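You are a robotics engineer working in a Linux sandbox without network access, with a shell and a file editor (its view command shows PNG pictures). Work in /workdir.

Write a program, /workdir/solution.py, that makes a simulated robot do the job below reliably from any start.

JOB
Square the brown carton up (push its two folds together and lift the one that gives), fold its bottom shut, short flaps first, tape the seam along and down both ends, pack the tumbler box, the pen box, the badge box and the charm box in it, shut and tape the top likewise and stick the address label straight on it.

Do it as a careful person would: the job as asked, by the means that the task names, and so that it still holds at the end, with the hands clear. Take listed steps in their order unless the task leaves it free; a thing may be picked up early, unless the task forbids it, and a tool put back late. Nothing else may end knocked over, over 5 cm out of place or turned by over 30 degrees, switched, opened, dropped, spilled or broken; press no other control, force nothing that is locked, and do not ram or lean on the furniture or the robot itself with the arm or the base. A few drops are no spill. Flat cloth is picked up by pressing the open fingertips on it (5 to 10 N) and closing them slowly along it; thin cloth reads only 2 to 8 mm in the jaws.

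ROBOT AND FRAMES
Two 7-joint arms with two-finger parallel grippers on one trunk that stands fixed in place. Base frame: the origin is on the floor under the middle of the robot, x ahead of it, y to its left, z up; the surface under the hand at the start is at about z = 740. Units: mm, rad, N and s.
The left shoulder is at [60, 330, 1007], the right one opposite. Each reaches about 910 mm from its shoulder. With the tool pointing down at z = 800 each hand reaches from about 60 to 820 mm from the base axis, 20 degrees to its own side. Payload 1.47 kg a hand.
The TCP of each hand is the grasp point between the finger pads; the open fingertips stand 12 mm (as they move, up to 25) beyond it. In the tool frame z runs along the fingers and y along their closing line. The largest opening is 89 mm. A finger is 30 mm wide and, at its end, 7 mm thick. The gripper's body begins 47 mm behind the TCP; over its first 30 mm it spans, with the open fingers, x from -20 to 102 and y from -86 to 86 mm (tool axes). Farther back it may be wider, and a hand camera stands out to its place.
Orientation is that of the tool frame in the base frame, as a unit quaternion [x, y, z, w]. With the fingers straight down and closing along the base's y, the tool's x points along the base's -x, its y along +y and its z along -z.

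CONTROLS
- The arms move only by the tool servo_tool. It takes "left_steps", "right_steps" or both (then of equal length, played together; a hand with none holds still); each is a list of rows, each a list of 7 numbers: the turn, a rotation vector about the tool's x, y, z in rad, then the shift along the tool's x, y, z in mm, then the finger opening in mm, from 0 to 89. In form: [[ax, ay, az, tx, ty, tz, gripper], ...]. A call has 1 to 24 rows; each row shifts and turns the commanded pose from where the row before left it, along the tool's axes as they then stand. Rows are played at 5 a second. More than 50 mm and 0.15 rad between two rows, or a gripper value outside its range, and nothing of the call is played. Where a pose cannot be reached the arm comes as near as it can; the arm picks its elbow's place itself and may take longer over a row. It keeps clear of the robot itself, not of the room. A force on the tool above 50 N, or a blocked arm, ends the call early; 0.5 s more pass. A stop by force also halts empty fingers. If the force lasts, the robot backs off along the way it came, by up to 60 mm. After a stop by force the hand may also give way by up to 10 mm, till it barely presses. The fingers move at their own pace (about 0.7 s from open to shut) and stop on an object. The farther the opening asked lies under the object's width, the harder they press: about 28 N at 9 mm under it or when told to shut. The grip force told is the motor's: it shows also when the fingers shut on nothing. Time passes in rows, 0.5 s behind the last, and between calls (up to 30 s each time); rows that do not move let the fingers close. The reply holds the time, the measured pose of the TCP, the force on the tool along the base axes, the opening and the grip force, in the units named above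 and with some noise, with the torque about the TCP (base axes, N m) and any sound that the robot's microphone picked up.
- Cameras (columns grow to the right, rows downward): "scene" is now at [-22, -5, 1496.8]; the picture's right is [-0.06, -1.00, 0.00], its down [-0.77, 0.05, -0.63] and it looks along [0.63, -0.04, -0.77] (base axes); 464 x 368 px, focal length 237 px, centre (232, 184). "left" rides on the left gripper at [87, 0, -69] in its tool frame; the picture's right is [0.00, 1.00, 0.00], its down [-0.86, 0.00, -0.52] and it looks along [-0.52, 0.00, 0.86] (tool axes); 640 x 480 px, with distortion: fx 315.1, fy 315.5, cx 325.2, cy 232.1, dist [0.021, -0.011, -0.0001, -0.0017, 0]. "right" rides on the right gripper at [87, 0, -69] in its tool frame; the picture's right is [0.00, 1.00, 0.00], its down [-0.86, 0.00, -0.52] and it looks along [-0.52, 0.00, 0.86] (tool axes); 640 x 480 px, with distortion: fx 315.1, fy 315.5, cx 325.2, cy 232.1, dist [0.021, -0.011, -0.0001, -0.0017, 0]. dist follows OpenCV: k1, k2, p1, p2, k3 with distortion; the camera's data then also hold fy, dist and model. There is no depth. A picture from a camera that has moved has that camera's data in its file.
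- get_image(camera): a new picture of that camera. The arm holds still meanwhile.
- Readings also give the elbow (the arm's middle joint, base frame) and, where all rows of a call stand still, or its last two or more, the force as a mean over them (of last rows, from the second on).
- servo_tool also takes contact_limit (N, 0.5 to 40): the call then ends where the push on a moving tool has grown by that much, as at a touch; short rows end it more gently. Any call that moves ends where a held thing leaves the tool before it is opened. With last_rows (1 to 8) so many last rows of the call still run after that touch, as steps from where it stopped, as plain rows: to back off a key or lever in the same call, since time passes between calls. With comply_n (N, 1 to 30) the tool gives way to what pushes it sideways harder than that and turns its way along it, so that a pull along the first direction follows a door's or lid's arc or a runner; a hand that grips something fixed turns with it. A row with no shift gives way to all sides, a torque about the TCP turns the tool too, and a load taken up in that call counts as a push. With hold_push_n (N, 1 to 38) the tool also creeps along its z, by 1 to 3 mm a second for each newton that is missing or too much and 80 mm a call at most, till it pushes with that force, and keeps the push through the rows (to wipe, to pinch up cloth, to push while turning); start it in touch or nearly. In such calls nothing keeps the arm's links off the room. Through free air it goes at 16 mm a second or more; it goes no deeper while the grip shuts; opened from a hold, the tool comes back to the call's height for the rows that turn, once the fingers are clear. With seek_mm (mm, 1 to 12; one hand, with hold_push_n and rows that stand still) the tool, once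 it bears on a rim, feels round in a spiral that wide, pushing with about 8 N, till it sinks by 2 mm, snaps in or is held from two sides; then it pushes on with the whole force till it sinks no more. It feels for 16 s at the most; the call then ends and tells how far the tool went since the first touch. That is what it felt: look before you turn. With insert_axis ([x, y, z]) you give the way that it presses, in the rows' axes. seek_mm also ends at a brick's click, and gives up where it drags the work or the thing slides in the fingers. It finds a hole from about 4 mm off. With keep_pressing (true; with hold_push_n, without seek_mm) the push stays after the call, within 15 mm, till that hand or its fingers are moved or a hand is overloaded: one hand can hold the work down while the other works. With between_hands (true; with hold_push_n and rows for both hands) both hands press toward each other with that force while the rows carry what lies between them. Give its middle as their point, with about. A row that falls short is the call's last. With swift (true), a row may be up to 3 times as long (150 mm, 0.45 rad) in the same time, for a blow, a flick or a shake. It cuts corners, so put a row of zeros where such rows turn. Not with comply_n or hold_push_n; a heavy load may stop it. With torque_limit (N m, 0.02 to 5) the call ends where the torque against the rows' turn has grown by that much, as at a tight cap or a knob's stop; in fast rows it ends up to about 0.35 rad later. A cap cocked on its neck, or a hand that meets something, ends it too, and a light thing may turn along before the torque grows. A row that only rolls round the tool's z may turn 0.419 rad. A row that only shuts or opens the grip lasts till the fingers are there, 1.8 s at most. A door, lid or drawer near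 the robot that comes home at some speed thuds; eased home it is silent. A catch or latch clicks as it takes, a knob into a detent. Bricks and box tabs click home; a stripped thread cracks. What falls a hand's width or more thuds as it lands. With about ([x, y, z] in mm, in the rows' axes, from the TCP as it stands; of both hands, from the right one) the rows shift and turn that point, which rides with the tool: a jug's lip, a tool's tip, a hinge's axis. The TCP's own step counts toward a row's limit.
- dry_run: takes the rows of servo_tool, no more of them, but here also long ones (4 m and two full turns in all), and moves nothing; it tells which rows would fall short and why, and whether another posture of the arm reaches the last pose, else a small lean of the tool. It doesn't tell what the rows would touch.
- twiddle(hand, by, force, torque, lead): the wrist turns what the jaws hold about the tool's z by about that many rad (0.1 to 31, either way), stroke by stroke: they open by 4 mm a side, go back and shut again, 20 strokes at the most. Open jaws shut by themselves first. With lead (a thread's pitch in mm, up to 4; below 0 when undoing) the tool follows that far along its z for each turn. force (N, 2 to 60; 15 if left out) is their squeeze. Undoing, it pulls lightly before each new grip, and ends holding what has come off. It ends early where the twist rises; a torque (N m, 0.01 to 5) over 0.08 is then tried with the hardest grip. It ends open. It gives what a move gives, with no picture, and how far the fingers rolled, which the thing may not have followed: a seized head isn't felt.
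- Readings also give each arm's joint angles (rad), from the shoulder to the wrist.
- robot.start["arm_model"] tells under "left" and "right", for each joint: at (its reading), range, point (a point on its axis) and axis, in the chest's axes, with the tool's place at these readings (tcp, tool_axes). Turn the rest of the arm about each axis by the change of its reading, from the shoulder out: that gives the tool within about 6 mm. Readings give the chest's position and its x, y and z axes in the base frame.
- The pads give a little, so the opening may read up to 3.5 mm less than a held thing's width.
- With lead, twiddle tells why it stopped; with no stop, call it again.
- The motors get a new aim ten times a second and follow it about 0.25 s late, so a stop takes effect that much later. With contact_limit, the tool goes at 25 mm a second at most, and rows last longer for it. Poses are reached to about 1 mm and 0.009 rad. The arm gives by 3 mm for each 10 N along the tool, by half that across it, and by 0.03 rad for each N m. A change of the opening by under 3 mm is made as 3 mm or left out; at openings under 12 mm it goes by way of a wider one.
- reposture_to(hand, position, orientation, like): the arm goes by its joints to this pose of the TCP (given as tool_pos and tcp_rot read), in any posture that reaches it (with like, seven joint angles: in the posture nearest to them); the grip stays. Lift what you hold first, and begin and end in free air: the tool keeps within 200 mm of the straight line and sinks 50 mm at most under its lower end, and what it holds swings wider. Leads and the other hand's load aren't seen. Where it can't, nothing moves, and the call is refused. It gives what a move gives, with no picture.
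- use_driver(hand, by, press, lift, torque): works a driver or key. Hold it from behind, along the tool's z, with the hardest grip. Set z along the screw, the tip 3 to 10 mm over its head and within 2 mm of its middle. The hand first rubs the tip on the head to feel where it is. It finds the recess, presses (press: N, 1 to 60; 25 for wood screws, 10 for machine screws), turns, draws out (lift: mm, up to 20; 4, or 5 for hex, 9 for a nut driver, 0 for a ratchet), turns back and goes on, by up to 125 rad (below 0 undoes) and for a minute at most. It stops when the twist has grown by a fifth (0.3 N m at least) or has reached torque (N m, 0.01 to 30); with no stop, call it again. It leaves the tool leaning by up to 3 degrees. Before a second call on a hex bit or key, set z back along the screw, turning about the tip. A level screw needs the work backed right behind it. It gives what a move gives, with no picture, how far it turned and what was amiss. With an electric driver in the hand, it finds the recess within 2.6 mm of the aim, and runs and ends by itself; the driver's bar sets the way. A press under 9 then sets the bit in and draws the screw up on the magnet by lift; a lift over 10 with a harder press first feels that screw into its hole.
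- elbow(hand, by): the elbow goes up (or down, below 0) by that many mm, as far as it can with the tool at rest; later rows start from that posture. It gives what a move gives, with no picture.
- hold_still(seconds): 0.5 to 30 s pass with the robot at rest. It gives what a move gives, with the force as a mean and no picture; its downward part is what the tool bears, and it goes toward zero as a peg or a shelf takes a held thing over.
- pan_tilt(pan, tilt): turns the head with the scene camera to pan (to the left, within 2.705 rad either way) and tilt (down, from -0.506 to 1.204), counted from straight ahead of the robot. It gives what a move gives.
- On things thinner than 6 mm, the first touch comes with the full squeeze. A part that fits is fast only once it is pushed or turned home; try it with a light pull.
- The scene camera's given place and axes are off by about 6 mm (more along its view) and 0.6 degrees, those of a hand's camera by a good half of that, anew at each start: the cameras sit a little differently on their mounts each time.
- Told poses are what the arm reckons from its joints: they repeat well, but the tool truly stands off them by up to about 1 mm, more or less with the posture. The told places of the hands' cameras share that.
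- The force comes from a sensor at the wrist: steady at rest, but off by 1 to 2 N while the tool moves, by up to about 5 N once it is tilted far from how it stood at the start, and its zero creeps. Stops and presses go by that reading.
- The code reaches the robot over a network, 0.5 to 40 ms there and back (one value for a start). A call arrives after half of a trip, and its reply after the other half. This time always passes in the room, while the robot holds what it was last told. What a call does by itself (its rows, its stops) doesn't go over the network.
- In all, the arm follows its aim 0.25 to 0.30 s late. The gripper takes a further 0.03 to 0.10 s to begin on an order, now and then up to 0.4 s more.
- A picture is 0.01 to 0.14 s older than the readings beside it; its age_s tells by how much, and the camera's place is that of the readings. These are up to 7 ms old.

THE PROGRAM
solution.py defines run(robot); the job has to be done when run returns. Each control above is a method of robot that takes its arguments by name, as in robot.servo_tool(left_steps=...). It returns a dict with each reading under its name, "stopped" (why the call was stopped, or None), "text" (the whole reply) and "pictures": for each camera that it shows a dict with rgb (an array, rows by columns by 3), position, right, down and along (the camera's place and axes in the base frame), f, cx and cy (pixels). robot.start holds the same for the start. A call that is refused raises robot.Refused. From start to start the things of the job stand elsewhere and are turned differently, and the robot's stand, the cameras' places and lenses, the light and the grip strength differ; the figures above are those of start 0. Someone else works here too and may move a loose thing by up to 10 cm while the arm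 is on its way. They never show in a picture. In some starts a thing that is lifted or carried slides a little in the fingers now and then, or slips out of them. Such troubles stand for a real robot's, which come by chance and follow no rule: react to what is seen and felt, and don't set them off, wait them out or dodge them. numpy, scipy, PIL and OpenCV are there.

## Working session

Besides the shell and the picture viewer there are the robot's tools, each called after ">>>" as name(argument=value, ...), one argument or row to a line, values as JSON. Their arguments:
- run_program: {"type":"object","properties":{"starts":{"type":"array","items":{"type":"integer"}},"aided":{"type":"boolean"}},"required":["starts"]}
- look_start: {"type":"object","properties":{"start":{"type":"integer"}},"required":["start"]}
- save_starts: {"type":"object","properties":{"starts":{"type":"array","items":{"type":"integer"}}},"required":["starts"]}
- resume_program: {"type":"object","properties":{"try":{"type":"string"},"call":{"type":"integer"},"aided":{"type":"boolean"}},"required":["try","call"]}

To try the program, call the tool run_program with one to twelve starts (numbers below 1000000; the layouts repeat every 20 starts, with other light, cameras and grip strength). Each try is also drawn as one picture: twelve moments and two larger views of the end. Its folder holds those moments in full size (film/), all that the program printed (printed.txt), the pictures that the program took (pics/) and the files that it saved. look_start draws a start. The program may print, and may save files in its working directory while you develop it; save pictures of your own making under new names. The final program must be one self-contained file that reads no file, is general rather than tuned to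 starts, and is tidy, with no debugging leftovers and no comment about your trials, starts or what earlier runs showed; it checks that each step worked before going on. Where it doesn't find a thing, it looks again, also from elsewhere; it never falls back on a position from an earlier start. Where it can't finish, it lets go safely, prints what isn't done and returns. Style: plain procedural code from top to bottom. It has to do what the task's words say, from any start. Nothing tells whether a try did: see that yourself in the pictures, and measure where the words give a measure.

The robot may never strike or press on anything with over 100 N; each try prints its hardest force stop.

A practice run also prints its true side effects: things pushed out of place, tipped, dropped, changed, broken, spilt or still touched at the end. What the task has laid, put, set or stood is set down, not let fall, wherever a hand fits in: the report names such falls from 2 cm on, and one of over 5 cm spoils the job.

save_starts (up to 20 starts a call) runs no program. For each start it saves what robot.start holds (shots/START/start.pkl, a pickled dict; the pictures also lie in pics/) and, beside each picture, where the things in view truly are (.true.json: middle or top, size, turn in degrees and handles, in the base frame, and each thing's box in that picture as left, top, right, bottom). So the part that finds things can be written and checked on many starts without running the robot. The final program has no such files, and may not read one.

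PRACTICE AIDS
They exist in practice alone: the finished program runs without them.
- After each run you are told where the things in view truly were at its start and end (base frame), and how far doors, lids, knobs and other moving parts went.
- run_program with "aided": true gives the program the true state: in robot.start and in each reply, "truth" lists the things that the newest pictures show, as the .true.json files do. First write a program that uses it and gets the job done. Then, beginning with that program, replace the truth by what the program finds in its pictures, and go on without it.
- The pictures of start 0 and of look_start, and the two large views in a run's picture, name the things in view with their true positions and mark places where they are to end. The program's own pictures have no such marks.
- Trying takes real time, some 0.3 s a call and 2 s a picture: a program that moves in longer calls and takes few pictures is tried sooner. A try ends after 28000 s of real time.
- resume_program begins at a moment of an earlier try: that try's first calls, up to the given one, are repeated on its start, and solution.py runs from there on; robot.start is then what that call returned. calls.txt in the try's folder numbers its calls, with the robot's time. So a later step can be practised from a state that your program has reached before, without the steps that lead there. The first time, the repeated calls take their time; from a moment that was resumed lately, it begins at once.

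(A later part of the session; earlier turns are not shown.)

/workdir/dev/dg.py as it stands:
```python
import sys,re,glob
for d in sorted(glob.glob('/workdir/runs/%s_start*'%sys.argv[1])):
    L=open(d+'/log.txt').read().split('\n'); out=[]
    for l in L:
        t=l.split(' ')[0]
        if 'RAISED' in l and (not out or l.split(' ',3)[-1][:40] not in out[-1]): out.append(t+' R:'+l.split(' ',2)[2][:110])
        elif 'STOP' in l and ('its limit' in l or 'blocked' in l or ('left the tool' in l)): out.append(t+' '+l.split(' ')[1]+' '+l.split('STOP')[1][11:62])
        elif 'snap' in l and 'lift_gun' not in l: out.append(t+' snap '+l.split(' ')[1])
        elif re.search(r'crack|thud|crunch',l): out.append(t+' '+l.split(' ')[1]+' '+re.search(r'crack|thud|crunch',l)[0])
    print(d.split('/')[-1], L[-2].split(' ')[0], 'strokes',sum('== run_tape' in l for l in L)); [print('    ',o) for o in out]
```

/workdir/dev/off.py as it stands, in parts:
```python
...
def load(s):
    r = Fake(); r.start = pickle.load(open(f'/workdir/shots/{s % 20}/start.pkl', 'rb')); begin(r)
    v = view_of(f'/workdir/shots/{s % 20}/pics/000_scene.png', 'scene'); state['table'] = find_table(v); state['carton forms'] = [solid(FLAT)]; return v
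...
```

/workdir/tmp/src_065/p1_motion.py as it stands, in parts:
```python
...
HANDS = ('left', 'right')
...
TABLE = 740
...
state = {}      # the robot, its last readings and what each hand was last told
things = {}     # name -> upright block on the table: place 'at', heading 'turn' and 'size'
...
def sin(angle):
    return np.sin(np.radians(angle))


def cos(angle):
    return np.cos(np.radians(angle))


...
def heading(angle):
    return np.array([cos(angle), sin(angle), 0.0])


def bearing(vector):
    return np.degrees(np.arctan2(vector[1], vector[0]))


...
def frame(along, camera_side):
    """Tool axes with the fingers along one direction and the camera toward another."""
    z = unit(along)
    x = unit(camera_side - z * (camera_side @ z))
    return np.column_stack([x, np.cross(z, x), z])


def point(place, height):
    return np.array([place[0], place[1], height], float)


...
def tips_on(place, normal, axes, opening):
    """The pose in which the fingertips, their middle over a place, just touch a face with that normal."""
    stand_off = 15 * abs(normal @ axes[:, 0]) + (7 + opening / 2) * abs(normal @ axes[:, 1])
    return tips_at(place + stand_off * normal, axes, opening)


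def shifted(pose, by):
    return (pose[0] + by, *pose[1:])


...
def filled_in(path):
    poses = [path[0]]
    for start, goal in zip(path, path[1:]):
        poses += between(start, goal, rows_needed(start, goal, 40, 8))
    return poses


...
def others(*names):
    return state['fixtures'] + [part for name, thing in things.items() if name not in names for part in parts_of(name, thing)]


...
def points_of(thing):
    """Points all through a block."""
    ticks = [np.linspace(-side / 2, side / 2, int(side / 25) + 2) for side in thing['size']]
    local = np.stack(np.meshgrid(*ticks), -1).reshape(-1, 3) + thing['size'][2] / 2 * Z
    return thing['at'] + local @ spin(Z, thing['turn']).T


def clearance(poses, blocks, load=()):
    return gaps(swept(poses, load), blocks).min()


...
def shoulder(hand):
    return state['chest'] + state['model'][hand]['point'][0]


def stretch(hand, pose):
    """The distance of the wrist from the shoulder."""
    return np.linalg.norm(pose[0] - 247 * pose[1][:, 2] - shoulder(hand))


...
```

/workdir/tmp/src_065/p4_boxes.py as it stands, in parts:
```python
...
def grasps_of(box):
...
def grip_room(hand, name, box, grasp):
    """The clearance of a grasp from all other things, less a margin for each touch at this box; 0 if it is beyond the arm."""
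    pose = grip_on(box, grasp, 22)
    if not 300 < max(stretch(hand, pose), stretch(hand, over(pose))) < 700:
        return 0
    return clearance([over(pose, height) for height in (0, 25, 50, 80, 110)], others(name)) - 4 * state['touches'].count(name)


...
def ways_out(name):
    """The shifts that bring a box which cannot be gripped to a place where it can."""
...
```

>>> run_program(
  starts=[172,173,174,175,176,177,178,180,181,183,186,199],
  aided=true,
)

```text
start 172: the program ran to its end; ended at 1122 s after 577 calls; force stops 0; side effects: none; picture: runs/065_start172/film.png
truly, at the start (base frame, mm): brown carton middle [423.0, -263.0, 742.0], turned -96.0 degrees; tumbler box middle [545.0, 240.0, 768.0], turned -172.0 degrees; brown carton inside top [378.0, -258.0, 828.0], turned -96.0 degrees; pen box middle [418.0, -17.0, 752.0], turned 27.0 degrees; badge box middle [517.0, 133.0, 755.0], turned 150.0 degrees; charm box middle [645.0, -147.0, 752.0], turned -173.0 degrees; address label middle [667.0, 34.0, 830.0], turned -115.0 degrees; brown carton back top flap middle [498.0, -441.0, 752.0], turned to 0.0 degrees (shut 90.0, open 0.0); brown carton back wall middle [405.0, -432.0, 752.0], turned to 178.0 degrees (shut 90.0, open 0.0); brown carton front top flap middle [516.0, -272.0, 742.0], turned to 0.0 degrees (shut 90.0, open 0.0); brown carton back bottom flap middle [312.0, -422.0, 752.0], turned to 0.0 degrees (shut 90.0, open 0.0); brown carton left top flap middle [516.0, -237.0, 749.0], turned to 0.0 degrees (shut 90.0, open 0.0); brown carton left wall middle [426.0, -228.0, 749.0], turned to 2.0 degrees (shut 90.0, open 0.0); label block middle [667.0, 34.0, 785.0], turned -115.0 degrees; brown carton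 front bottom flap middle [329.0, -253.0, 742.0], turned to 0.0 degrees (shut 90.0, open 0.0); brown carton left bottom flap middle [337.0, -218.0, 749.0], turned to 0.0 degrees (shut 90.0, open 0.0)
truly, at the end (base frame, mm): brown carton middle [581.0, -193.0, 792.0], turned -61.0 degrees; address label middle [544.0, -208.0, 845.0], turned -151.0 degrees; blue tape gun middle [575.0, -654.0, 769.0], turned 4.0 degrees; brown carton back wall middle [429.0, -276.0, 792.0], turned to 90.3 degrees (shut 90.0, open 0.0); brown carton back top flap middle [467.0, -256.0, 843.0], turned to 90.1 degrees (shut 90.0, open 0.0)
truly, parts that move: brown carton back top flap turns from 90 (shut) to 0 (open) degrees: 0 at the start, 0 to 90.3 on the way, 90.1 at the end; brown carton back wall turns from 90 (shut) to 0 (open) degrees: 178 at the start, 47.7 to 178 on the way, 90.3 at the end; brown carton front top flap turns from 90 (shut) to 0 (open) degrees: 0 at the start, -0.5 to 90.3 on the way, 90.2 at the end; brown carton back bottom flap turns from 90 (shut) to 0 (open) degrees: 0 at the start, 0 to 90.3 on the way, 90 at the end; brown carton left top flap turns from 90 (shut) to 0 (open) degrees: 0 at the start, 0 to 108.1 on the way, 89.9 at the end; brown carton left wall turns from 90 (shut) to 0 (open) degrees: 2 at the start, 2 to 132.3 on the way, 89.7 at the end; brown carton front bottom flap turns from 90 (shut) to 0 (open) degrees: 0 at the start, 0 to 90.3 on the way, 90 at the end; brown carton left bottom flap turns from 90 (shut) to 0 (open) degrees: 0 at the start, 0 to 105 on the way, 89.7 at the end
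The carton is packed, taped and labelled.

start 173: the program ran to its end; ended at 1077 s after 559 calls; force stops 0; side effects: none; picture: runs/065_start173/film.png
truly, at the start (base frame, mm): brown carton middle [361.0, -217.0, 742.0], turned -73.0 degrees; tumbler box middle [532.0, 9.0, 768.0], turned -126.0 degrees; brown carton inside top [318.0, -230.0, 828.0], turned -73.0 degrees; pen box middle [588.0, -178.0, 752.0], turned -82.0 degrees; badge box middle [543.0, 208.0, 755.0], turned 110.0 degrees; charm box middle [317.0, 68.0, 752.0], turned -20.0 degrees; address label middle [670.0, 49.0, 830.0], turned -90.0 degrees; brown carton left top flap middle [436.0, -157.0, 749.0], turned to 0.0 degrees (shut 90.0, open 0.0); brown carton front top flap middle [450.0, -189.0, 742.0], turned to 0.0 degrees (shut 90.0, open 0.0); brown carton left wall middle [350.0, -183.0, 749.0], turned to 2.0 degrees (shut 90.0, open 0.0); brown carton back top flap middle [500.0, -352.0, 752.0], turned to 0.0 degrees (shut 90.0, open 0.0); brown carton back wall middle [411.0, -379.0, 752.0], turned to 178.0 degrees (shut 90.0, open 0.0); brown carton left bottom flap middle [264.0, -210.0, 749.0], turned to 0.0 degrees (shut 90.0, open 0.0); brown carton front bottom flap middle [271.0, -245.0, 742.0], turned to 0.0 degrees (shut 90.0, open 0.0); brown carton back bottom flap middle [321.0, -407.0, 752.0], turned to 0.0 degrees (shut 90.0, open 0.0); label block middle [670.0, 49.0, 785.0], turned -90.0 degrees
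truly, at the end (base frame, mm): brown carton middle [575.0, -194.0, 792.0], turned -60.0 degrees; address label middle [535.0, -208.0, 845.0], turned -150.0 degrees; blue tape gun middle [587.0, -652.0, 769.0], turned 3.0 degrees; brown carton back wall middle [424.0, -280.0, 792.0], turned to 90.3 degrees (shut 90.0, open 0.0); brown carton back top flap middle [462.0, -259.0, 843.0], turned to 90.1 degrees (shut 90.0, open 0.0)
truly, parts that move: brown carton left top flap turns from 90 (shut) to 0 (open) degrees: 0 at the start, 0 to 105.3 on the way, 89.9 at the end; brown carton front top flap turns from 90 (shut) to 0 (open) degrees: 0 at the start, -0.4 to 90.3 on the way, 90.2 at the end; brown carton left wall turns from 90 (shut) to 0 (open) degrees: 2 at the start, 2 to 130.9 on the way, 89.7 at the end; brown carton back top flap turns from 90 (shut) to 0 (open) degrees: 0 at the start, -0.3 to 90.3 on the way, 90.1 at the end; brown carton back wall turns from 90 (shut) to 0 (open) degrees: 178 at the start, 49.1 to 178 on the way, 90.3 at the end; brown carton left bottom flap turns from 90 (shut) to 0 (open) degrees: 0 at the start, 0 to 107 on the way, 89.7 at the end; brown carton front bottom flap turns from 90 (shut) to 0 (open) degrees: 0 at the start, 0 to 90.3 on the way, 90 at the end; brown carton back bottom flap turns from 90 (shut) to 0 (open) degrees: 0 at the start, 0 to 90.3 on the way, 90 at the end
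The carton is packed, taped and labelled.

start 174: the program ran to its end; ended at 1139 s after 577 calls; force stops 0; side effects: none; picture: runs/065_start174/film.png
truly, at the start (base frame, mm): brown carton middle [606.0, -194.0, 742.0], turned -78.0 degrees; tumbler box middle [556.0, 203.0, 768.0], turned -163.0 degrees; brown carton inside top [562.0, -203.0, 828.0], turned -78.0 degrees; pen box middle [615.0, 22.0, 752.0], turned -1.0 degrees; badge box middle [474.0, 50.0, 755.0], turned 110.0 degrees; charm box middle [748.0, 191.0, 752.0], turned -9.0 degrees; address label middle [800.0, 75.0, 830.0], turned -90.0 degrees; brown carton left bottom flap middle [510.0, -178.0, 749.0], turned to 0.0 degrees (shut 90.0, open 0.0); brown carton front bottom flap middle [514.0, -214.0, 742.0], turned to 0.0 degrees (shut 90.0, open 0.0); brown carton left wall middle [599.0, -160.0, 749.0], turned to 2.0 degrees (shut 90.0, open 0.0); brown carton back bottom flap middle [549.0, -380.0, 752.0], turned to 0.0 degrees (shut 90.0, open 0.0); brown carton left top flap middle [687.0, -141.0, 749.0], turned to 0.0 degrees (shut 90.0, open 0.0); brown carton back wall middle [641.0, -361.0, 752.0], turned to 178.0 degrees (shut 90.0, open 0.0); brown carton front top flap middle [698.0, -175.0, 742.0], turned to 0.0 degrees (shut 90.0, open 0.0); brown carton back top flap middle [733.0, -341.0, 752.0], turned to 0.0 degrees (shut 90.0, open 0.0)
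truly, at the end (base frame, mm): brown carton middle [603.0, -154.0, 792.0], turned -60.0 degrees; address label middle [560.0, -173.0, 845.0], turned -150.0 degrees; blue tape gun middle [631.0, -594.0, 769.0], turned 11.0 degrees; brown carton back wall middle [453.0, -242.0, 792.0], turned to 90.4 degrees (shut 90.0, open 0.0); brown carton back top flap middle [491.0, -220.0, 843.0], turned to 90.1 degrees (shut 90.0, open 0.0)
truly, parts that move: brown carton left bottom flap turns from 90 (shut) to 0 (open) degrees: 0 at the start, 0 to 105.9 on the way, 89.7 at the end; brown carton front bottom flap turns from 90 (shut) to 0 (open) degrees: 0 at the start, 0 to 90.3 on the way, 90 at the end; brown carton left wall turns from 90 (shut) to 0 (open) degrees: 2 at the start, 2 to 131.5 on the way, 89.6 at the end; brown carton back bottom flap turns from 90 (shut) to 0 (open) degrees: 0 at the start, 0 to 90.3 on the way, 90 at the end; brown carton left top flap turns from 90 (shut) to 0 (open) degrees: 0 at the start, 0 to 105.1 on the way, 90 at the end; brown carton back wall turns from 90 (shut) to 0 (open) degrees: 178 at the start, 48.5 to 178 on the way, 90.4 at the end; brown carton front top flap turns from 90 (shut) to 0 (open) degrees: 0 at the start, -0.1 to 90.3 on the way, 90.2 at the end; brown carton back top flap turns from 90 (shut) to 0 (open) degrees: 0 at the start, 0 to 90.3 on the way, 90.1 at the end
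The carton is packed, taped and labelled.

start 175: the program ran to its end; ended at 1176 s after 609 calls; force stops 0; side effects: none; picture: runs/065_start175/film.png
truly, at the start (base frame, mm): tumbler box middle [503.0, 305.0, 768.0], turned 122.0 degrees; brown carton inside top [395.0, -110.0, 828.0], turned -90.0 degrees; pen box middle [465.0, 72.0, 752.0], turned -1.0 degrees; badge box middle [363.0, 142.0, 755.0], turned 26.0 degrees; charm box middle [518.0, 150.0, 752.0], turned 2.0 degrees; address label middle [650.0, 125.0, 830.0], turned -90.0 degrees; brown carton back wall middle [440.0, -280.0, 752.0], turned to 178.0 degrees (shut 90.0, open 0.0); brown carton left wall middle [440.0, -75.0, 749.0], turned to 2.0 degrees (shut 90.0, open 0.0); brown carton front bottom flap middle [346.0, -110.0, 742.0], turned to 0.0 degrees (shut 90.0, open 0.0); brown carton back bottom flap middle [346.0, -280.0, 752.0], turned to 0.0 degrees (shut 90.0, open 0.0); brown carton left bottom flap middle [350.0, -75.0, 749.0], turned to 0.0 degrees (shut 90.0, open 0.0); brown carton front top flap middle [534.0, -110.0, 742.0], turned to 0.0 degrees (shut 90.0, open 0.0); brown carton back top flap middle [534.0, -280.0, 752.0], turned to 0.0 degrees (shut 90.0, open 0.0); label block middle [650.0, 125.0, 785.0], turned -90.0 degrees; brown carton left top flap middle [530.0, -75.0, 749.0], turned to 0.0 degrees (shut 90.0, open 0.0); leaflet middle [829.0, -195.0, 873.0], turned -90.0 degrees
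truly, at the end (base frame, mm): brown carton middle [567.0, -192.0, 792.0], turned -59.0 degrees; address label middle [522.0, -207.0, 845.0], turned -149.0 degrees; blue tape gun middle [476.0, -543.0, 769.0], turned 10.0 degrees; brown carton back wall middle [418.0, -281.0, 792.0], turned to 90.3 degrees (shut 90.0, open 0.0); brown carton back top flap middle [455.0, -259.0, 843.0], turned to 90.1 degrees (shut 90.0, open 0.0)
truly, parts that move: brown carton back wall turns from 90 (shut) to 0 (open) degrees: 178 at the start, 48.8 to 178 on the way, 90.3 at the end; brown carton left wall turns from 90 (shut) to 0 (open) degrees: 2 at the start, 2 to 131.2 on the way, 89.7 at the end; brown carton front bottom flap turns from 90 (shut) to 0 (open) degrees: 0 at the start, 0 to 90.3 on the way, 90 at the end; brown carton back bottom flap turns from 90 (shut) to 0 (open) degrees: 0 at the start, 0 to 90.3 on the way, 90 at the end; brown carton left bottom flap turns from 90 (shut) to 0 (open) degrees: 0 at the start, 0 to 105.4 on the way, 89.7 at the end; brown carton front top flap turns from 90 (shut) to 0 (open) degrees: 0 at the start, -0.2 to 90.3 on the way, 90.2 at the end; brown carton back top flap turns from 90 (shut) to 0 (open) degrees: 0 at the start, 0 to 90.3 on the way, 90.1 at the end; brown carton left top flap turns from 90 (shut) to 0 (open) degrees: 0 at the start, 0 to 104.4 on the way, 89.9 at the end
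A stroke of tape was broken off: a move was stopped: stopped in row 8 (right hand): the held thing left the tool; the commanded pose is now the measured one.
The carton is packed, taped and labelled.

start 176: the program ran to its end; ended at 1173 s after 593 calls; force stops 0; side effects: none; picture: runs/065_start176/film.png
truly, at the start (base frame, mm): brown carton middle [531.0, -225.0, 742.0], turned -91.0 degrees; tumbler box middle [559.0, 215.0, 768.0], turned 29.0 degrees; brown carton inside top [486.0, -224.0, 828.0], turned -91.0 degrees; pen box middle [436.0, 18.0, 752.0], turned -93.0 degrees; badge box middle [570.0, -39.0, 755.0], turned 84.0 degrees; charm box middle [715.0, -77.0, 752.0], turned 153.0 degrees; address label middle [703.0, 60.0, 830.0], turned -94.0 degrees; brown carton back bottom flap middle [433.0, -393.0, 752.0], turned to 0.0 degrees (shut 90.0, open 0.0); brown carton back wall middle [527.0, -395.0, 752.0], turned to 178.0 degrees (shut 90.0, open 0.0); brown carton front bottom flap middle [437.0, -223.0, 742.0], turned to 0.0 degrees (shut 90.0, open 0.0); brown carton left bottom flap middle [442.0, -188.0, 749.0], turned to 0.0 degrees (shut 90.0, open 0.0); brown carton back top flap middle [621.0, -398.0, 752.0], turned to 0.0 degrees (shut 90.0, open 0.0); brown carton left wall middle [532.0, -190.0, 749.0], turned to 2.0 degrees (shut 90.0, open 0.0); brown carton front top flap middle [625.0, -228.0, 742.0], turned to 0.0 degrees (shut 90.0, open 0.0); brown carton left top flap middle [622.0, -193.0, 749.0], turned to 0.0 degrees (shut 90.0, open 0.0); label block middle [703.0, 60.0, 785.0], turned -94.0 degrees
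truly, at the end (base frame, mm): brown carton middle [575.0, -193.0, 792.0], turned -62.0 degrees; address label middle [536.0, -208.0, 845.0], turned -151.0 degrees; blue tape gun middle [605.0, -600.0, 769.0], turned 21.0 degrees; brown carton back top flap middle [460.0, -256.0, 843.0], turned to 90.1 degrees (shut 90.0, open 0.0); brown carton back wall middle [422.0, -277.0, 792.0], turned to 90.3 degrees (shut 90.0, open 0.0)
truly, parts that move: brown carton back bottom flap turns from 90 (shut) to 0 (open) degrees: 0 at the start, 0 to 90.3 on the way, 90 at the end; brown carton back wall turns from 90 (shut) to 0 (open) degrees: 178 at the start, 48.6 to 178 on the way, 90.3 at the end; brown carton front bottom flap turns from 90 (shut) to 0 (open) degrees: 0 at the start, 0 to 90.3 on the way, 90 at the end; brown carton left bottom flap turns from 90 (shut) to 0 (open) degrees: 0 at the start, 0 to 104.8 on the way, 89.7 at the end; brown carton back top flap turns from 90 (shut) to 0 (open) degrees: 0 at the start, 0 to 90.3 on the way, 90.1 at the end; brown carton left wall turns from 90 (shut) to 0 (open) degrees: 2 at the start, 2 to 131.4 on the way, 89.7 at the end; brown carton front top flap turns from 90 (shut) to 0 (open) degrees: 0 at the start, -0.1 to 90.3 on the way, 90.2 at the end; brown carton left top flap turns from 90 (shut) to 0 (open) degrees: 0 at the start, 0 to 103.8 on the way, 89.9 at the end
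The carton is packed, taped and labelled.

start 177: the program ran to its end; ended at 584 s after 279 calls; force stops 0; side effects: none; picture: runs/065_start177/film.png
truly, at the start (base frame, mm): tumbler box middle [385.0, 177.0, 768.0], turned 120.0 degrees; brown carton inside top [376.0, -233.0, 828.0], turned -69.0 degrees; pen box middle [550.0, 62.0, 752.0], turned -54.0 degrees; badge box middle [659.0, -174.0, 755.0], turned -19.0 degrees; charm box middle [745.0, 165.0, 752.0], turned -92.0 degrees; address label middle [700.0, 25.0, 830.0], turned -90.0 degrees; brown carton back wall middle [478.0, -375.0, 752.0], turned to 178.0 degrees (shut 90.0, open 0.0); brown carton back bottom flap middle [391.0, -409.0, 752.0], turned to 0.0 degrees (shut 90.0, open 0.0); brown carton back top flap middle [566.0, -341.0, 752.0], turned to 0.0 degrees (shut 90.0, open 0.0); brown carton front bottom flap middle [330.0, -250.0, 742.0], turned to 0.0 degrees (shut 90.0, open 0.0); brown carton left wall middle [405.0, -184.0, 749.0], turned to 2.0 degrees (shut 90.0, open 0.0); brown carton left bottom flap middle [321.0, -216.0, 749.0], turned to 0.0 degrees (shut 90.0, open 0.0); brown carton front top flap middle [505.0, -183.0, 742.0], turned to 0.0 degrees (shut 90.0, open 0.0); brown carton left top flap middle [489.0, -152.0, 749.0], turned to 0.0 degrees (shut 90.0, open 0.0)
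truly, at the end (base frame, mm): brown carton middle [576.0, -190.0, 792.0], turned -61.0 degrees; pen box middle [529.0, -252.0, 759.0], turned -61.0 degrees; badge box middle [699.0, -233.0, 755.0], turned -18.0 degrees; charm box middle [745.0, 165.0, 752.0], turned -92.0 degrees; address label middle [700.0, 25.0, 830.0], turned -90.0 degrees; blue tape gun middle [527.0, -666.0, 769.0], turned -13.0 degrees; brown carton back top flap middle [426.0, -275.0, 886.0], turned to 1.3 degrees (shut 90.0, open 0.0); brown carton right top flap middle [560.0, -339.0, 882.0], turned to 0.0 degrees (shut 90.0, open 0.0); brown carton back wall middle [425.0, -275.0, 792.0], turned to 90.3 degrees (shut 90.0, open 0.0); brown carton right wall middle [560.0, -339.0, 792.0], turned to 89.7 degrees (shut 90.0, open 0.0); brown carton right bottom flap middle [539.0, -301.0, 746.0], turned to 89.9 degrees (shut 90.0, open 0.0); brown carton back bottom flap middle [463.0, -254.0, 742.0], turned to 90.2 degrees (shut 90.0, open 0.0)
truly, parts that move: brown carton back wall turns from 90 (shut) to 0 (open) degrees: 178 at the start, 49.3 to 178 on the way, 90.3 at the end; brown carton back bottom flap turns from 90 (shut) to 0 (open) degrees: 0 at the start, 0 to 90.3 on the way, 90.2 at the end; brown carton back top flap turns from 90 (shut) to 0 (open) degrees: 0 at the start, 0 to 2.2 on the way, 1.3 at the end; brown carton front bottom flap turns from 90 (shut) to 0 (open) degrees: 0 at the start, 0 to 90.3 on the way, 90.1 at the end; brown carton left wall turns from 90 (shut) to 0 (open) degrees: 2 at the start, 2 to 130.7 on the way, 89.7 at the end; brown carton left bottom flap turns from 90 (shut) to 0 (open) degrees: 0 at the start, 0 to 108.8 on the way, 89.9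 at the end; brown carton front top flap turns from 90 (shut) to 0 (open) degrees: 0 at the start, 0 to 1.4 on the way, 0.1 at the end; brown carton left top flap turns from 90 (shut) to 0 (open) degrees: 0 at the start, 0 to 0 on the way, -0 at the end
Stopped: the badge box cannot be reached or has no free place. Not done: packing the boxes, folding the top, taping the top, sticking the label on.

start 178: the program ran to its end; ended at 1201 s after 604 calls; force stops 0; side effects: none; picture: runs/065_start178/film.png
truly, at the start (base frame, mm): brown carton middle [601.0, -108.0, 742.0], turned -68.0 degrees; tumbler box middle [532.0, 254.0, 768.0], turned 177.0 degrees; brown carton inside top [560.0, -125.0, 828.0], turned -68.0 degrees; pen box middle [529.0, 57.0, 752.0], turned 1.0 degrees; badge box middle [779.0, 246.0, 755.0], turned -36.0 degrees; charm box middle [590.0, 148.0, 752.0], turned -179.0 degrees; address label middle [856.0, 118.0, 830.0], turned -93.0 degrees; brown carton left bottom flap middle [505.0, -109.0, 749.0], turned to 0.0 degrees (shut 90.0, open 0.0); brown carton front bottom flap middle [514.0, -143.0, 742.0], turned to 0.0 degrees (shut 90.0, open 0.0); brown carton left wall middle [588.0, -75.0, 749.0], turned to 2.0 degrees (shut 90.0, open 0.0); brown carton back bottom flap middle [577.0, -301.0, 752.0], turned to 0.0 degrees (shut 90.0, open 0.0); brown carton left top flap middle [672.0, -42.0, 749.0], turned to 0.0 degrees (shut 90.0, open 0.0); brown carton front top flap middle [689.0, -73.0, 742.0], turned to 0.0 degrees (shut 90.0, open 0.0)
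truly, at the end (base frame, mm): brown carton middle [609.0, -141.0, 792.0], turned -60.0 degrees; address label middle [570.0, -157.0, 845.0], turned -149.0 degrees; brown carton back wall middle [460.0, -230.0, 792.0], turned to 90.3 degrees (shut 90.0, open 0.0); brown carton back top flap middle [497.0, -208.0, 843.0], turned to 90.1 degrees (shut 90.0, open 0.0)
truly, parts that move: brown carton left bottom flap turns from 90 (shut) to 0 (open) degrees: 0 at the start, 0 to 105.5 on the way, 89.7 at the end; brown carton front bottom flap turns from 90 (shut) to 0 (open) degrees: 0 at the start, 0 to 90.3 on the way, 90 at the end; brown carton left wall turns from 90 (shut) to 0 (open) degrees: 2 at the start, 2 to 130.7 on the way, 89.7 at the end; brown carton back bottom flap turns from 90 (shut) to 0 (open) degrees: 0 at the start, 0 to 90.3 on the way, 90 at the end; brown carton left top flap turns from 90 (shut) to 0 (open) degrees: 0 at the start, 0 to 104.8 on the way, 89.9 at the end; brown carton front top flap turns from 90 (shut) to 0 (open) degrees: 0 at the start, -0.2 to 90.3 on the way, 90.2 at the end; brown carton back wall turns from 90 (shut) to 0 (open) degrees: 178 at the start, 49.3 to 178 on the way, 90.3 at the end; brown carton back top flap turns from 90 (shut) to 0 (open) degrees: 0 at the start, -0.1 to 90.3 on the way, 90.1 at the end
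The carton is packed, taped and labelled.

start 180: the program ran to its end; ended at 1119 s after 566 calls; force stops 0; side effects: none; picture: runs/065_start180/film.png
truly, at the start (base frame, mm): brown carton middle [440.0, -160.0, 742.0], turned -90.0 degrees; tumbler box middle [538.0, 242.0, 768.0], turned -148.0 degrees; brown carton inside top [395.0, -160.0, 828.0], turned -90.0 degrees; pen box middle [388.0, 87.0, 752.0], turned -77.0 degrees; badge box middle [618.0, -77.0, 755.0], turned 21.0 degrees; charm box middle [511.0, 8.0, 752.0], turned 122.0 degrees; address label middle [650.0, 75.0, 830.0], turned -90.0 degrees; brown carton back top flap middle [534.0, -330.0, 752.0], turned to 0.0 degrees (shut 90.0, open 0.0); brown carton back wall middle [440.0, -330.0, 752.0], turned to 178.0 degrees (shut 90.0, open 0.0); brown carton front top flap middle [534.0, -160.0, 742.0], turned to 0.0 degrees (shut 90.0, open 0.0); leaflet middle [829.0, -245.0, 873.0], turned -90.0 degrees; brown carton left top flap middle [530.0, -125.0, 749.0], turned to 0.0 degrees (shut 90.0, open 0.0); label block middle [650.0, 75.0, 785.0], turned -90.0 degrees; brown carton left wall middle [440.0, -125.0, 749.0], turned to 2.0 degrees (shut 90.0, open 0.0); brown carton back bottom flap middle [346.0, -330.0, 752.0], turned to 0.0 degrees (shut 90.0, open 0.0); brown carton left bottom flap middle [350.0, -125.0, 749.0], turned to 0.0 degrees (shut 90.0, open 0.0)
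truly, at the end (base frame, mm): brown carton middle [575.0, -190.0, 792.0], turned -61.0 degrees; address label middle [531.0, -212.0, 845.0], turned -151.0 degrees; blue tape gun middle [474.0, -596.0, 769.0], turned 10.0 degrees; brown carton back wall middle [424.0, -276.0, 792.0], turned to 90.5 degrees (shut 90.0, open 0.0); brown carton back top flap middle [462.0, -255.0, 843.0], turned to 90.1 degrees (shut 90.0, open 0.0)
truly, parts that move: brown carton back top flap turns from 90 (shut) to 0 (open) degrees: 0 at the start, -0.1 to 90.3 on the way, 90.1 at the end; brown carton back wall turns from 90 (shut) to 0 (open) degrees: 178 at the start, 48.5 to 178 on the way, 90.5 at the end; brown carton front top flap turns from 90 (shut) to 0 (open) degrees: 0 at the start, -0.4 to 90.3 on the way, 90.2 at the end; brown carton left top flap turns from 90 (shut) to 0 (open) degrees: 0 at the start, 0 to 104.8 on the way, 89.9 at the end; brown carton left wall turns from 90 (shut) to 0 (open) degrees: 2 at the start, 2 to 131.5 on the way, 89.5 at the end; brown carton back bottom flap turns from 90 (shut) to 0 (open) degrees: 0 at the start, 0 to 90.3 on the way, 90 at the end; brown carton left bottom flap turns from 90 (shut) to 0 (open) degrees: 0 at the start, 0 to 109.8 on the way, 89.7 at the end; brown carton front bottom flap turns from 90 (shut) to 0 (open) degrees: 0 at the start, 0 to 90.3 on the way, 90 at the end
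The carton is packed, taped and labelled.

start 181: the program ran to its end; ended at 1138 s after 573 calls; force stops 0; side effects: none; picture: runs/065_start181/film.png
truly, at the start (base frame, mm): brown carton middle [527.0, -199.0, 742.0], turned -64.0 degrees; tumbler box middle [748.0, 216.0, 768.0], turned 11.0 degrees; brown carton inside top [487.0, -218.0, 828.0], turned -64.0 degrees; pen box middle [584.0, 7.0, 752.0], turned -172.0 degrees; badge box middle [719.0, -64.0, 755.0], turned 0.0 degrees; charm box middle [506.0, 130.0, 752.0], turned 2.0 degrees; address label middle [731.0, 95.0, 830.0], turned -93.0 degrees; brown carton left bottom flap middle [431.0, -206.0, 749.0], turned to 0.0 degrees (shut 90.0, open 0.0); brown carton front bottom flap middle [442.0, -240.0, 742.0], turned to 0.0 degrees (shut 90.0, open 0.0); brown carton left wall middle [512.0, -167.0, 749.0], turned to 2.0 degrees (shut 90.0, open 0.0); brown carton left top flap middle [593.0, -129.0, 749.0], turned to 0.0 degrees (shut 90.0, open 0.0); brown carton front top flap middle [612.0, -159.0, 742.0], turned to 0.0 degrees (shut 90.0, open 0.0); brown carton back bottom flap middle [516.0, -393.0, 752.0], turned to 0.0 degrees (shut 90.0, open 0.0); brown carton back wall middle [600.0, -352.0, 752.0], turned to 178.0 degrees (shut 90.0, open 0.0); label block middle [731.0, 95.0, 785.0], turned -93.0 degrees; brown carton back top flap middle [685.0, -312.0, 752.0], turned to 0.0 degrees (shut 90.0, open 0.0)
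truly, at the end (base frame, mm): brown carton middle [575.0, -174.0, 792.0], turned -61.0 degrees; address label middle [530.0, -190.0, 845.0], turned -151.0 degrees; blue tape gun middle [616.0, -550.0, 769.0], turned 13.0 degrees; brown carton back wall middle [423.0, -258.0, 792.0], turned to 90.3 degrees (shut 90.0, open 0.0); brown carton back top flap middle [461.0, -237.0, 843.0], turned to 90.2 degrees (shut 90.0, open 0.0)
truly, parts that move: brown carton left bottom flap turns from 90 (shut) to 0 (open) degrees: 0 at the start, 0 to 106.4 on the way, 89.7 at the end; brown carton front bottom flap turns from 90 (shut) to 0 (open) degrees: 0 at the start, 0 to 90.3 on the way, 90 at the end; brown carton left wall turns from 90 (shut) to 0 (open) degrees: 2 at the start, 2 to 131.2 on the way, 89.7 at the end; brown carton left top flap turns from 90 (shut) to 0 (open) degrees: 0 at the start, 0 to 106 on the way, 89.9 at the end; brown carton front top flap turns from 90 (shut) to 0 (open) degrees: 0 at the start, -0.1 to 90.3 on the way, 90.2 at the end; brown carton back bottom flap turns from 90 (shut) to 0 (open) degrees: 0 at the start, 0 to 90.3 on the way, 90 at the end; brown carton back wall turns from 90 (shut) to 0 (open) degrees: 178 at the start, 48.8 to 178 on the way, 90.3 at the end; brown carton back top flap turns from 90 (shut) to 0 (open) degrees: 0 at the start, 0 to 90.3 on the way, 90.2 at the end
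The carton is packed, taped and labelled.

start 183: the program ran to its end; ended at 1186 s after 596 calls; force stops 0; side effects: none; picture: runs/065_start183/film.png
truly, at the start (base frame, mm): brown carton middle [521.0, -339.0, 742.0], turned -9.0 degrees; tumbler box middle [607.0, 192.0, 768.0], turned 175.0 degrees; brown carton inside top [514.0, -383.0, 828.0], turned -9.0 degrees; pen box middle [525.0, -37.0, 752.0], turned -20.0 degrees; badge box middle [538.0, 88.0, 755.0], turned 104.0 degrees; charm box middle [678.0, -153.0, 752.0], turned -145.0 degrees; address label middle [705.0, 17.0, 830.0], turned -108.0 degrees; brown carton left wall middle [486.0, -334.0, 749.0], turned to 2.0 degrees (shut 90.0, open 0.0); brown carton left bottom flap middle [472.0, -423.0, 749.0], turned to 0.0 degrees (shut 90.0, open 0.0); brown carton front bottom flap middle [506.0, -432.0, 742.0], turned to 0.0 degrees (shut 90.0, open 0.0); brown carton left top flap middle [500.0, -245.0, 749.0], turned to 0.0 degrees (shut 90.0, open 0.0); brown carton front top flap middle [536.0, -247.0, 742.0], turned to 0.0 degrees (shut 90.0, open 0.0); label block middle [705.0, 17.0, 785.0], turned -108.0 degrees; brown carton back wall middle [689.0, -366.0, 752.0], turned to 178.0 degrees (shut 90.0, open 0.0); brown carton back bottom flap middle [674.0, -459.0, 752.0], turned to 0.0 degrees (shut 90.0, open 0.0); brown carton back top flap middle [703.0, -273.0, 752.0], turned to 0.0 degrees (shut 90.0, open 0.0)
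truly, at the end (base frame, mm): brown carton middle [575.0, -194.0, 792.0], turned -61.0 degrees; address label middle [531.0, -211.0, 845.0], turned -150.0 degrees; brown carton back wall middle [424.0, -280.0, 792.0], turned to 90.5 degrees (shut 90.0, open 0.0); brown carton back top flap middle [461.0, -259.0, 843.0], turned to 90.1 degrees (shut 90.0, open 0.0)
truly, parts that move: brown carton left wall turns from 90 (shut) to 0 (open) degrees: 2 at the start, 2 to 131.1 on the way, 89.5 at the end; brown carton left bottom flap turns from 90 (shut) to 0 (open) degrees: 0 at the start, 0 to 109.4 on the way, 89.7 at the end; brown carton front bottom flap turns from 90 (shut) to 0 (open) degrees: 0 at the start, 0 to 90.3 on the way, 90 at the end; brown carton left top flap turns from 90 (shut) to 0 (open) degrees: 0 at the start, 0 to 103.6 on the way, 89.9 at the end; brown carton front top flap turns from 90 (shut) to 0 (open) degrees: 0 at the start, -0.1 to 90.3 on the way, 90.2 at the end; brown carton back wall turns from 90 (shut) to 0 (open) degrees: 178 at the start, 48.9 to 178 on the way, 90.5 at the end; brown carton back bottom flap turns from 90 (shut) to 0 (open) degrees: 0 at the start, 0 to 90.3 on the way, 90 at the end; brown carton back top flap turns from 90 (shut) to 0 (open) degrees: 0 at the start, 0 to 90.3 on the way, 90.1 at the end
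The carton is packed, taped and labelled.

start 186: the program ran to its end; ended at 1131 s after 576 calls; force stops 0; side effects: none; picture: runs/065_start186/film.png
truly, at the start (base frame, mm): tumbler box middle [744.0, 351.0, 768.0], turned 173.0 degrees; brown carton inside top [558.0, -39.0, 828.0], turned -101.0 degrees; pen box middle [644.0, 120.0, 752.0], turned -2.0 degrees; badge box middle [557.0, 224.0, 755.0], turned 156.0 degrees; charm box middle [797.0, 14.0, 752.0], turned -64.0 degrees; address label middle [732.0, 224.0, 830.0], turned -92.0 degrees; brown carton back bottom flap middle [477.0, -196.0, 752.0], turned to 0.0 degrees (shut 90.0, open 0.0); brown carton back wall middle [570.0, -214.0, 752.0], turned to 178.0 degrees (shut 90.0, open 0.0); brown carton front bottom flap middle [509.0, -29.0, 742.0], turned to 0.0 degrees (shut 90.0, open 0.0); brown carton left bottom flap middle [520.0, 4.0, 749.0], turned to 0.0 degrees (shut 90.0, open 0.0); brown carton back top flap middle [662.0, -232.0, 752.0], turned to 0.0 degrees (shut 90.0, open 0.0); brown carton left wall middle [608.0, -13.0, 749.0], turned to 2.0 degrees (shut 90.0, open 0.0); brown carton front top flap middle [694.0, -65.0, 742.0], turned to 0.0 degrees (shut 90.0, open 0.0); brown carton left top flap middle [696.0, -29.0, 749.0], turned to 0.0 degrees (shut 90.0, open 0.0)
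truly, at the end (base frame, mm): brown carton middle [603.0, -144.0, 792.0], turned -60.0 degrees; address label middle [559.0, -159.0, 845.0], turned -150.0 degrees; blue tape gun middle [596.0, -514.0, 769.0], turned 2.0 degrees; brown carton back wall middle [453.0, -232.0, 792.0], turned to 90.2 degrees (shut 90.0, open 0.0); brown carton back top flap middle [490.0, -210.0, 843.0], turned to 90.2 degrees (shut 90.0, open 0.0)
truly, parts that move: brown carton back bottom flap turns from 90 (shut) to 0 (open) degrees: 0 at the start, 0 to 90.3 on the way, 90 at the end; brown carton back wall turns from 90 (shut) to 0 (open) degrees: 178 at the start, 48.8 to 178 on the way, 90.2 at the end; brown carton front bottom flap turns from 90 (shut) to 0 (open) degrees: 0 at the start, 0 to 90.3 on the way, 90 at the end; brown carton left bottom flap turns from 90 (shut) to 0 (open) degrees: 0 at the start, 0 to 105.3 on the way, 89.7 at the end; brown carton back top flap turns from 90 (shut) to 0 (open) degrees: 0 at the start, -0.1 to 90.3 on the way, 90.2 at the end; brown carton left wall turns from 90 (shut) to 0 (open) degrees: 2 at the start, 2 to 131.2 on the way, 89.8 at the end; brown carton front top flap turns from 90 (shut) to 0 (open) degrees: 0 at the start, -0.4 to 90.3 on the way, 90.2 at the end; brown carton left top flap turns from 90 (shut) to 0 (open) degrees: 0 at the start, 0 to 104.2 on the way, 89.9 at the end
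The carton is packed, taped and labelled.

start 199: the program ran to its end; ended at 1143 s after 570 calls; force stops 0; side effects: none; picture: runs/065_start199/film.png
truly, at the start (base frame, mm): brown carton middle [555.0, -161.0, 742.0], turned -84.0 degrees; tumbler box middle [757.0, 235.0, 768.0], turned 64.0 degrees; brown carton inside top [510.0, -165.0, 828.0], turned -84.0 degrees; pen box middle [598.0, 71.0, 752.0], turned 101.0 degrees; badge box middle [464.0, 167.0, 755.0], turned -157.0 degrees; charm box middle [549.0, 285.0, 752.0], turned -144.0 degrees; address label middle [706.0, 63.0, 830.0], turned -107.0 degrees; brown carton left bottom flap middle [461.0, -135.0, 749.0], turned to 0.0 degrees (shut 90.0, open 0.0); brown carton front bottom flap middle [461.0, -171.0, 742.0], turned to 0.0 degrees (shut 90.0, open 0.0); brown carton left wall middle [551.0, -126.0, 749.0], turned to 2.0 degrees (shut 90.0, open 0.0); brown carton back bottom flap middle [480.0, -340.0, 752.0], turned to 0.0 degrees (shut 90.0, open 0.0); brown carton back wall middle [573.0, -330.0, 752.0], turned to 178.0 degrees (shut 90.0, open 0.0); label block middle [706.0, 63.0, 785.0], turned -107.0 degrees; brown carton left top flap middle [640.0, -116.0, 749.0], turned to 0.0 degrees (shut 90.0, open 0.0); brown carton front top flap middle [648.0, -151.0, 742.0], turned to 0.0 degrees (shut 90.0, open 0.0); brown carton back top flap middle [666.0, -319.0, 752.0], turned to 0.0 degrees (shut 90.0, open 0.0)
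truly, at the end (base frame, mm): brown carton middle [591.0, -187.0, 792.0], turned -59.0 degrees; address label middle [550.0, -206.0, 845.0], turned -149.0 degrees; brown carton back wall middle [441.0, -276.0, 792.0], turned to 90.2 degrees (shut 90.0, open 0.0); brown carton back top flap middle [479.0, -254.0, 843.0], turned to 90.1 degrees (shut 90.0, open 0.0)
truly, parts that move: brown carton left bottom flap turns from 90 (shut) to 0 (open) degrees: 0 at the start, 0 to 105.7 on the way, 89.7 at the end; brown carton front bottom flap turns from 90 (shut) to 0 (open) degrees: 0 at the start, 0 to 90.3 on the way, 90 at the end; brown carton left wall turns from 90 (shut) to 0 (open) degrees: 2 at the start, 2 to 131.3 on the way, 89.8 at the end; brown carton back bottom flap turns from 90 (shut) to 0 (open) degrees: 0 at the start, 0 to 90.3 on the way, 90 at the end; brown carton back wall turns from 90 (shut) to 0 (open) degrees: 178 at the start, 48.7 to 178 on the way, 90.2 at the end; brown carton left top flap turns from 90 (shut) to 0 (open) degrees: 0 at the start, 0 to 104.9 on the way, 89.9 at the end; brown carton front top flap turns from 90 (shut) to 0 (open) degrees: 0 at the start, -0.1 to 90.3 on the way, 90.2 at the end; brown carton back top flap turns from 90 (shut) to 0 (open) degrees: 0 at the start, -0.1 to 90.3 on the way, 90.1 at the end
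The carton is packed, taped and labelled.
```

```bash
cd /workdir/runs; python3 ../dev/dg.py 065; grep -n "badge" 065_start177/log.txt | cut -c1-170; awk '/== pack badge/{f=1} f' 065_start177/log.txt | head -30 | cut -c1-170; ls 065_start177/*.pkl
```

```text
065_start172 1122 strokes 2
     989 change_posture<change_posture  row 12 (left hand): the arm was blocked; the comma
065_start173 1077 strokes 2
065_start174 1139 strokes 2
065_start175 1176 strokes 2
     804 poise_gun<tape_seam  row 8 (right hand): the held thing left the tool; 
     804 R:poise_gun RuntimeError('a move was stopped: stopped in row 8 (right hand): the held thing left the tool; the c
065_start176 1173 strokes 2
065_start177 584 strokes 1
     573 R:slide RuntimeError('the badge box cannot be reached or has no free place') 
065_start178 1201 strokes 2
065_start180 1119 strokes 2
065_start181 1138 strokes 2
065_start183 1186 strokes 2
     760 travel<carry  row 13 (right hand): the held thing left the tool;
065_start186 1130 strokes 2
     986 lay_gun_down<tape_seam  row 6 (right hand): the held thing left the tool; 
065_start199 1143 strokes 2
10:9 SPOT v01 badge box [ 659.7 -169.8] -11.6 form 0 clear true [659.0, -174.0, 755.0] -19.0
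22:28 SPOT v05 badge box [ 659.5 -168.5] -18.8 form 0 clear true [659.0, -174.0, 755.0] -19.0
300:554 == pack badge box 82 747
301:554 == carry badge box right (90, 15, 0) 960 65.0
302:554 == seize right badge box (90, 15, 0)
304:557 SPOT v23 badge box [ 659.  -173.6] 69.6 form 0 clear true [659.0, -174.0, 755.0] -19.0
311:565 == inside badge box
317:572 SPOT v26 badge box [ 698.8 -231.6] -18.8 form 0 clear true [699.0, -233.0, 755.0] -18.0
319:573 SPOT v27 badge box [ 700.2 -232.3] -18.1 form 0 clear true [699.0, -233.0, 755.0] -18.0
320:573 == make_room_for badge box
321:573 == move_aside badge box
322:573 == slide badge box 7
323:573 RAISED slide RuntimeError('the badge box cannot be reached or has no free place') 
324:573 RAISED move_aside RuntimeError('the badge box cannot be reached or has no free place') 
325:573 RAISED pack RuntimeError('the badge box cannot be reached or has no free place') 
326:573 RAISED pack_boxes RuntimeError('the badge box cannot be reached or has no free place') 
554 == pack badge box 82 747
554 == carry badge box right (90, 15, 0) 960 65.0
554 == seize right badge box (90, 15, 0)
557 travel<seize r [ 668 -137  876] F[ 0.1  0.7 -0.2] w78.1  
557 SPOT v23 badge box [ 659.  -173.6] 69.6 form 0 clear true [659.0, -174.0, 755.0] -19.0
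559 seize<carry r [ 663 -159  809] F[-0.6  0.6  0.4] w78.1  
561 seize<carry r [ 659 -169  770] F[-0.2  0.6  0.2] w78.1  
562 set_jaws<seize r [ 660 -168  770] F[-0.3  0.3  0.2] w52.1  
563 set_jaws<seize r [ 660 -168  770] F[-0.5  0.4  0.2] w78.1  
565 back_off<seize r [ 669 -142  876] F[-0.5  0.7 -0.2] w78.1  
565    -> seize False
565 == inside badge box
569 travel<look r [ 450 -244 1089] F[-0.3  0.5  0.3] w88.7  
569    -> inside False
570 travel<look r [ 450 -244 1140] F[-0.3  0.4  0.1] w88.7  
570 SPOT v25 carton [ 501.9 -231.2] 119.6 form 0 clear true [ 500.5 -232.5  792. ] 119.0 kbf=90 ktf=1 kw=90 ftf=0 lbf=90 ltf=-0 lw=90 rtf=0 rw=90
572 travel<look r [ 607 -187 1003] F[-0.1  0.7  0.9] w88.7  
572 SPOT v26 badge box [ 698.8 -231.6] -18.8 form 0 clear true [699.0, -233.0, 755.0] -18.0
573 travel<look r [ 646 -240 1004] F[-0.5  1.   0.7] w88.7  
573 SPOT v27 badge box [ 700.2 -232.3] -18.1 form 0 clear true [699.0, -233.0, 755.0] -18.0
573 == make_room_for badge box
573 == move_aside badge box
573 == slide badge box 7
573 RAISED slide RuntimeError('the badge box cannot be reached or has no free place') 
573 RAISED move_aside RuntimeError('the badge box cannot be reached or has no free place') 
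573 RAISED pack RuntimeError('the badge box cannot be reached or has no free place') 
573 RAISED pack_boxes RuntimeError('the badge box cannot be reached or has no free place') 
573 == let_go
579 back_off<let_go l [ 330  459 1020] F[-0.7 -0.4  0.4] w44.1  
580 travel<park l [ 329  460 1020] F[ 0.  -0.7  0.1] w44.1  
065_start177/at0031_survey.pkl
065_start177/at0033_choose_work_place.pkl
065_start177/at0094_square_up.pkl
065_start177/at0161_stand_carton.pkl
065_start177/at0248_fold_flaps.pkl
065_start177/at0416_tape_seam.pkl
065_start177/at0464_flip_carton.pkl
065_start177/at0503_pack.pkl
065_start177/at0554_pack.pkl
```

View /workdir/runs/065_start177/film.png

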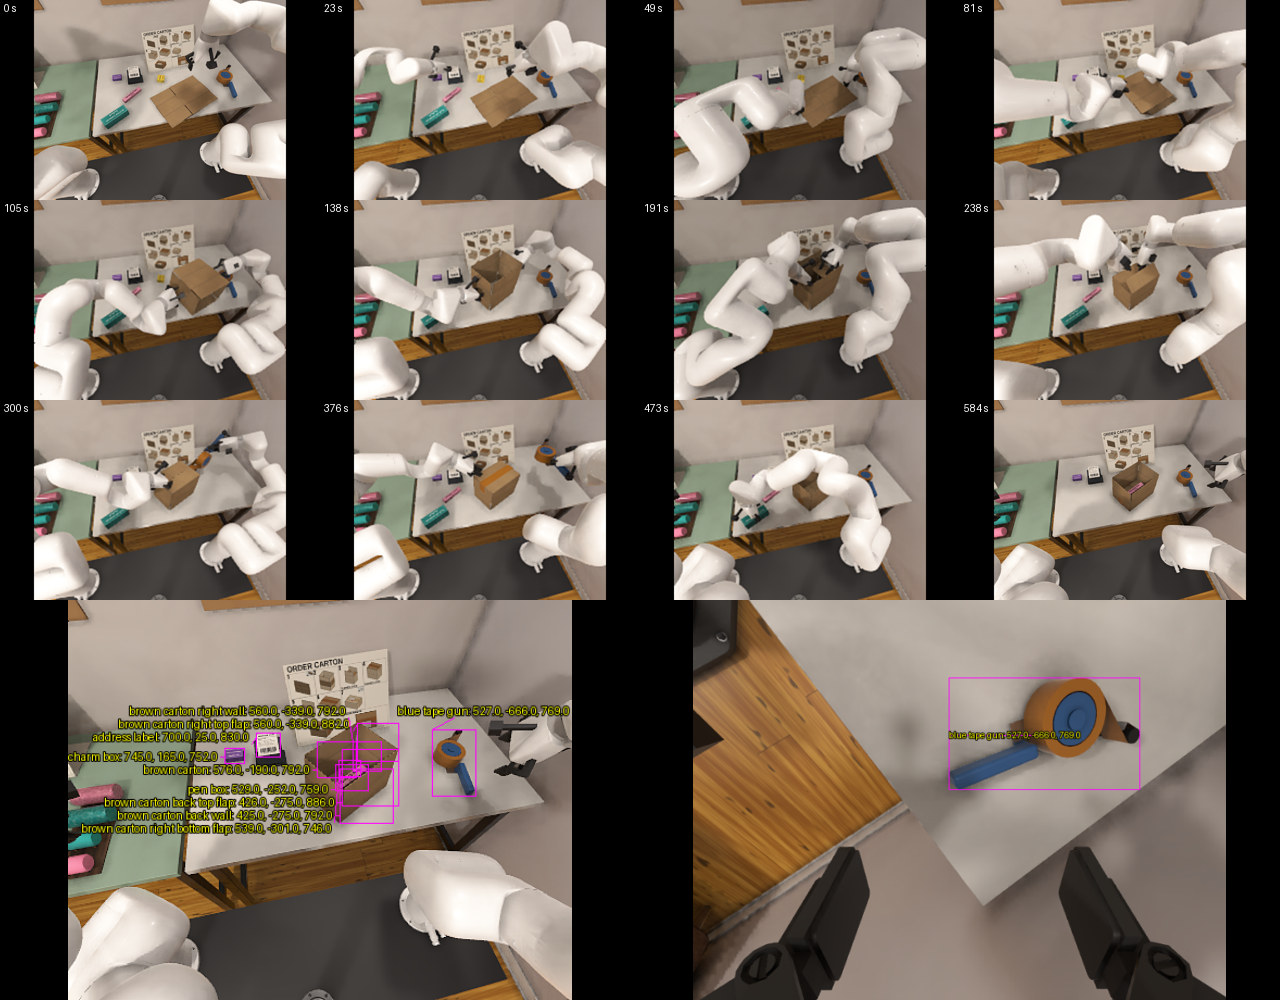

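```bash
cd /workdir/dev; cat > w2.py <<'E'
exec(open('off.py').read())
def restore(path, s):
    load(s); d,t,f=pickle.load(open(path,'rb')); r=state['robot']; state.update(d); state['robot']=r; state['fixtures']=f; things.clear(); things.update(t)
    state['work room'] = points_of(dict(things['carton'], size=things['carton']['size'] + 20))
restore('/workdir/runs/065_start177/at0554_pack.pkl',177)
print(state['table'], state['fixtures'][0])
name='badge box'; things[name].update(at=point((700,-232),TABLE),turn=-18); box=things[name]
print(sorted([(round(grip_room(h,name,box,g)),h,g) for h in HANDS for g in grasps_of(box)])[-6:])
print([s.round() for s in ways_out(name)][:8])
shift=next(ways_out(name))
o=[]
for hand, lean, aside, camera in itertools.product(HANDS, (0, 15, 30, 45), (0, -35, 35, -70, 70), (0, 90, -90,180)):
    outward = bearing(box['at'] - shoulder(hand)) + aside
    axes = frame(heading(outward) * sin(lean) - Z * cos(lean), heading(outward + camera))
    first = tips_on(box['at'] + box['size'][2] * Z, Z, axes, 0)
    path = [shifted(first, 30 * Z), first, shifted(first, shift)]
    if max(stretch(hand, pose) for pose in path) < 700: o.append((round(clearance(filled_in(path), others(name))), hand, lean, aside, camera))
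print(sorted(o)[-12:])
E
python3 w2.py
```

```text
(np.float64(292.0), np.float64(328.0)) {'at': array([ 952., -292.,  740.]), 'turn': 0, 'size': array([400., 460.,  45.])}
[(0, 'right', (180, -30, 0)), (0, 'right', (180, -15, 0)), (0, 'right', (180, 0, 0)), (0, 'right', (270, -42, 0)), (0, 'right', (270, -30, 0)), (0, 'right', (270, -15, 0))]
[array([-21.,  77.,   0.]), array([ -41., -155.,    0.]), array([ -52., -193.,    0.])]
[(22, 'right', 30, -70, 90), (23, 'right', 15, -70, 180), (24, 'right', 0, 0, -90), (24, 'right', 0, 0, 90), (24, 'right', 0, 70, 0), (24, 'right', 15, -70, 90), (25, 'right', 0, 35, -90), (25, 'right', 0, 35, 90), (27, 'right', 0, -70, 0), (27, 'right', 0, -70, 180), (31, 'right', 15, -70, 0), (31, 'right', 30, -70, 0)]
```

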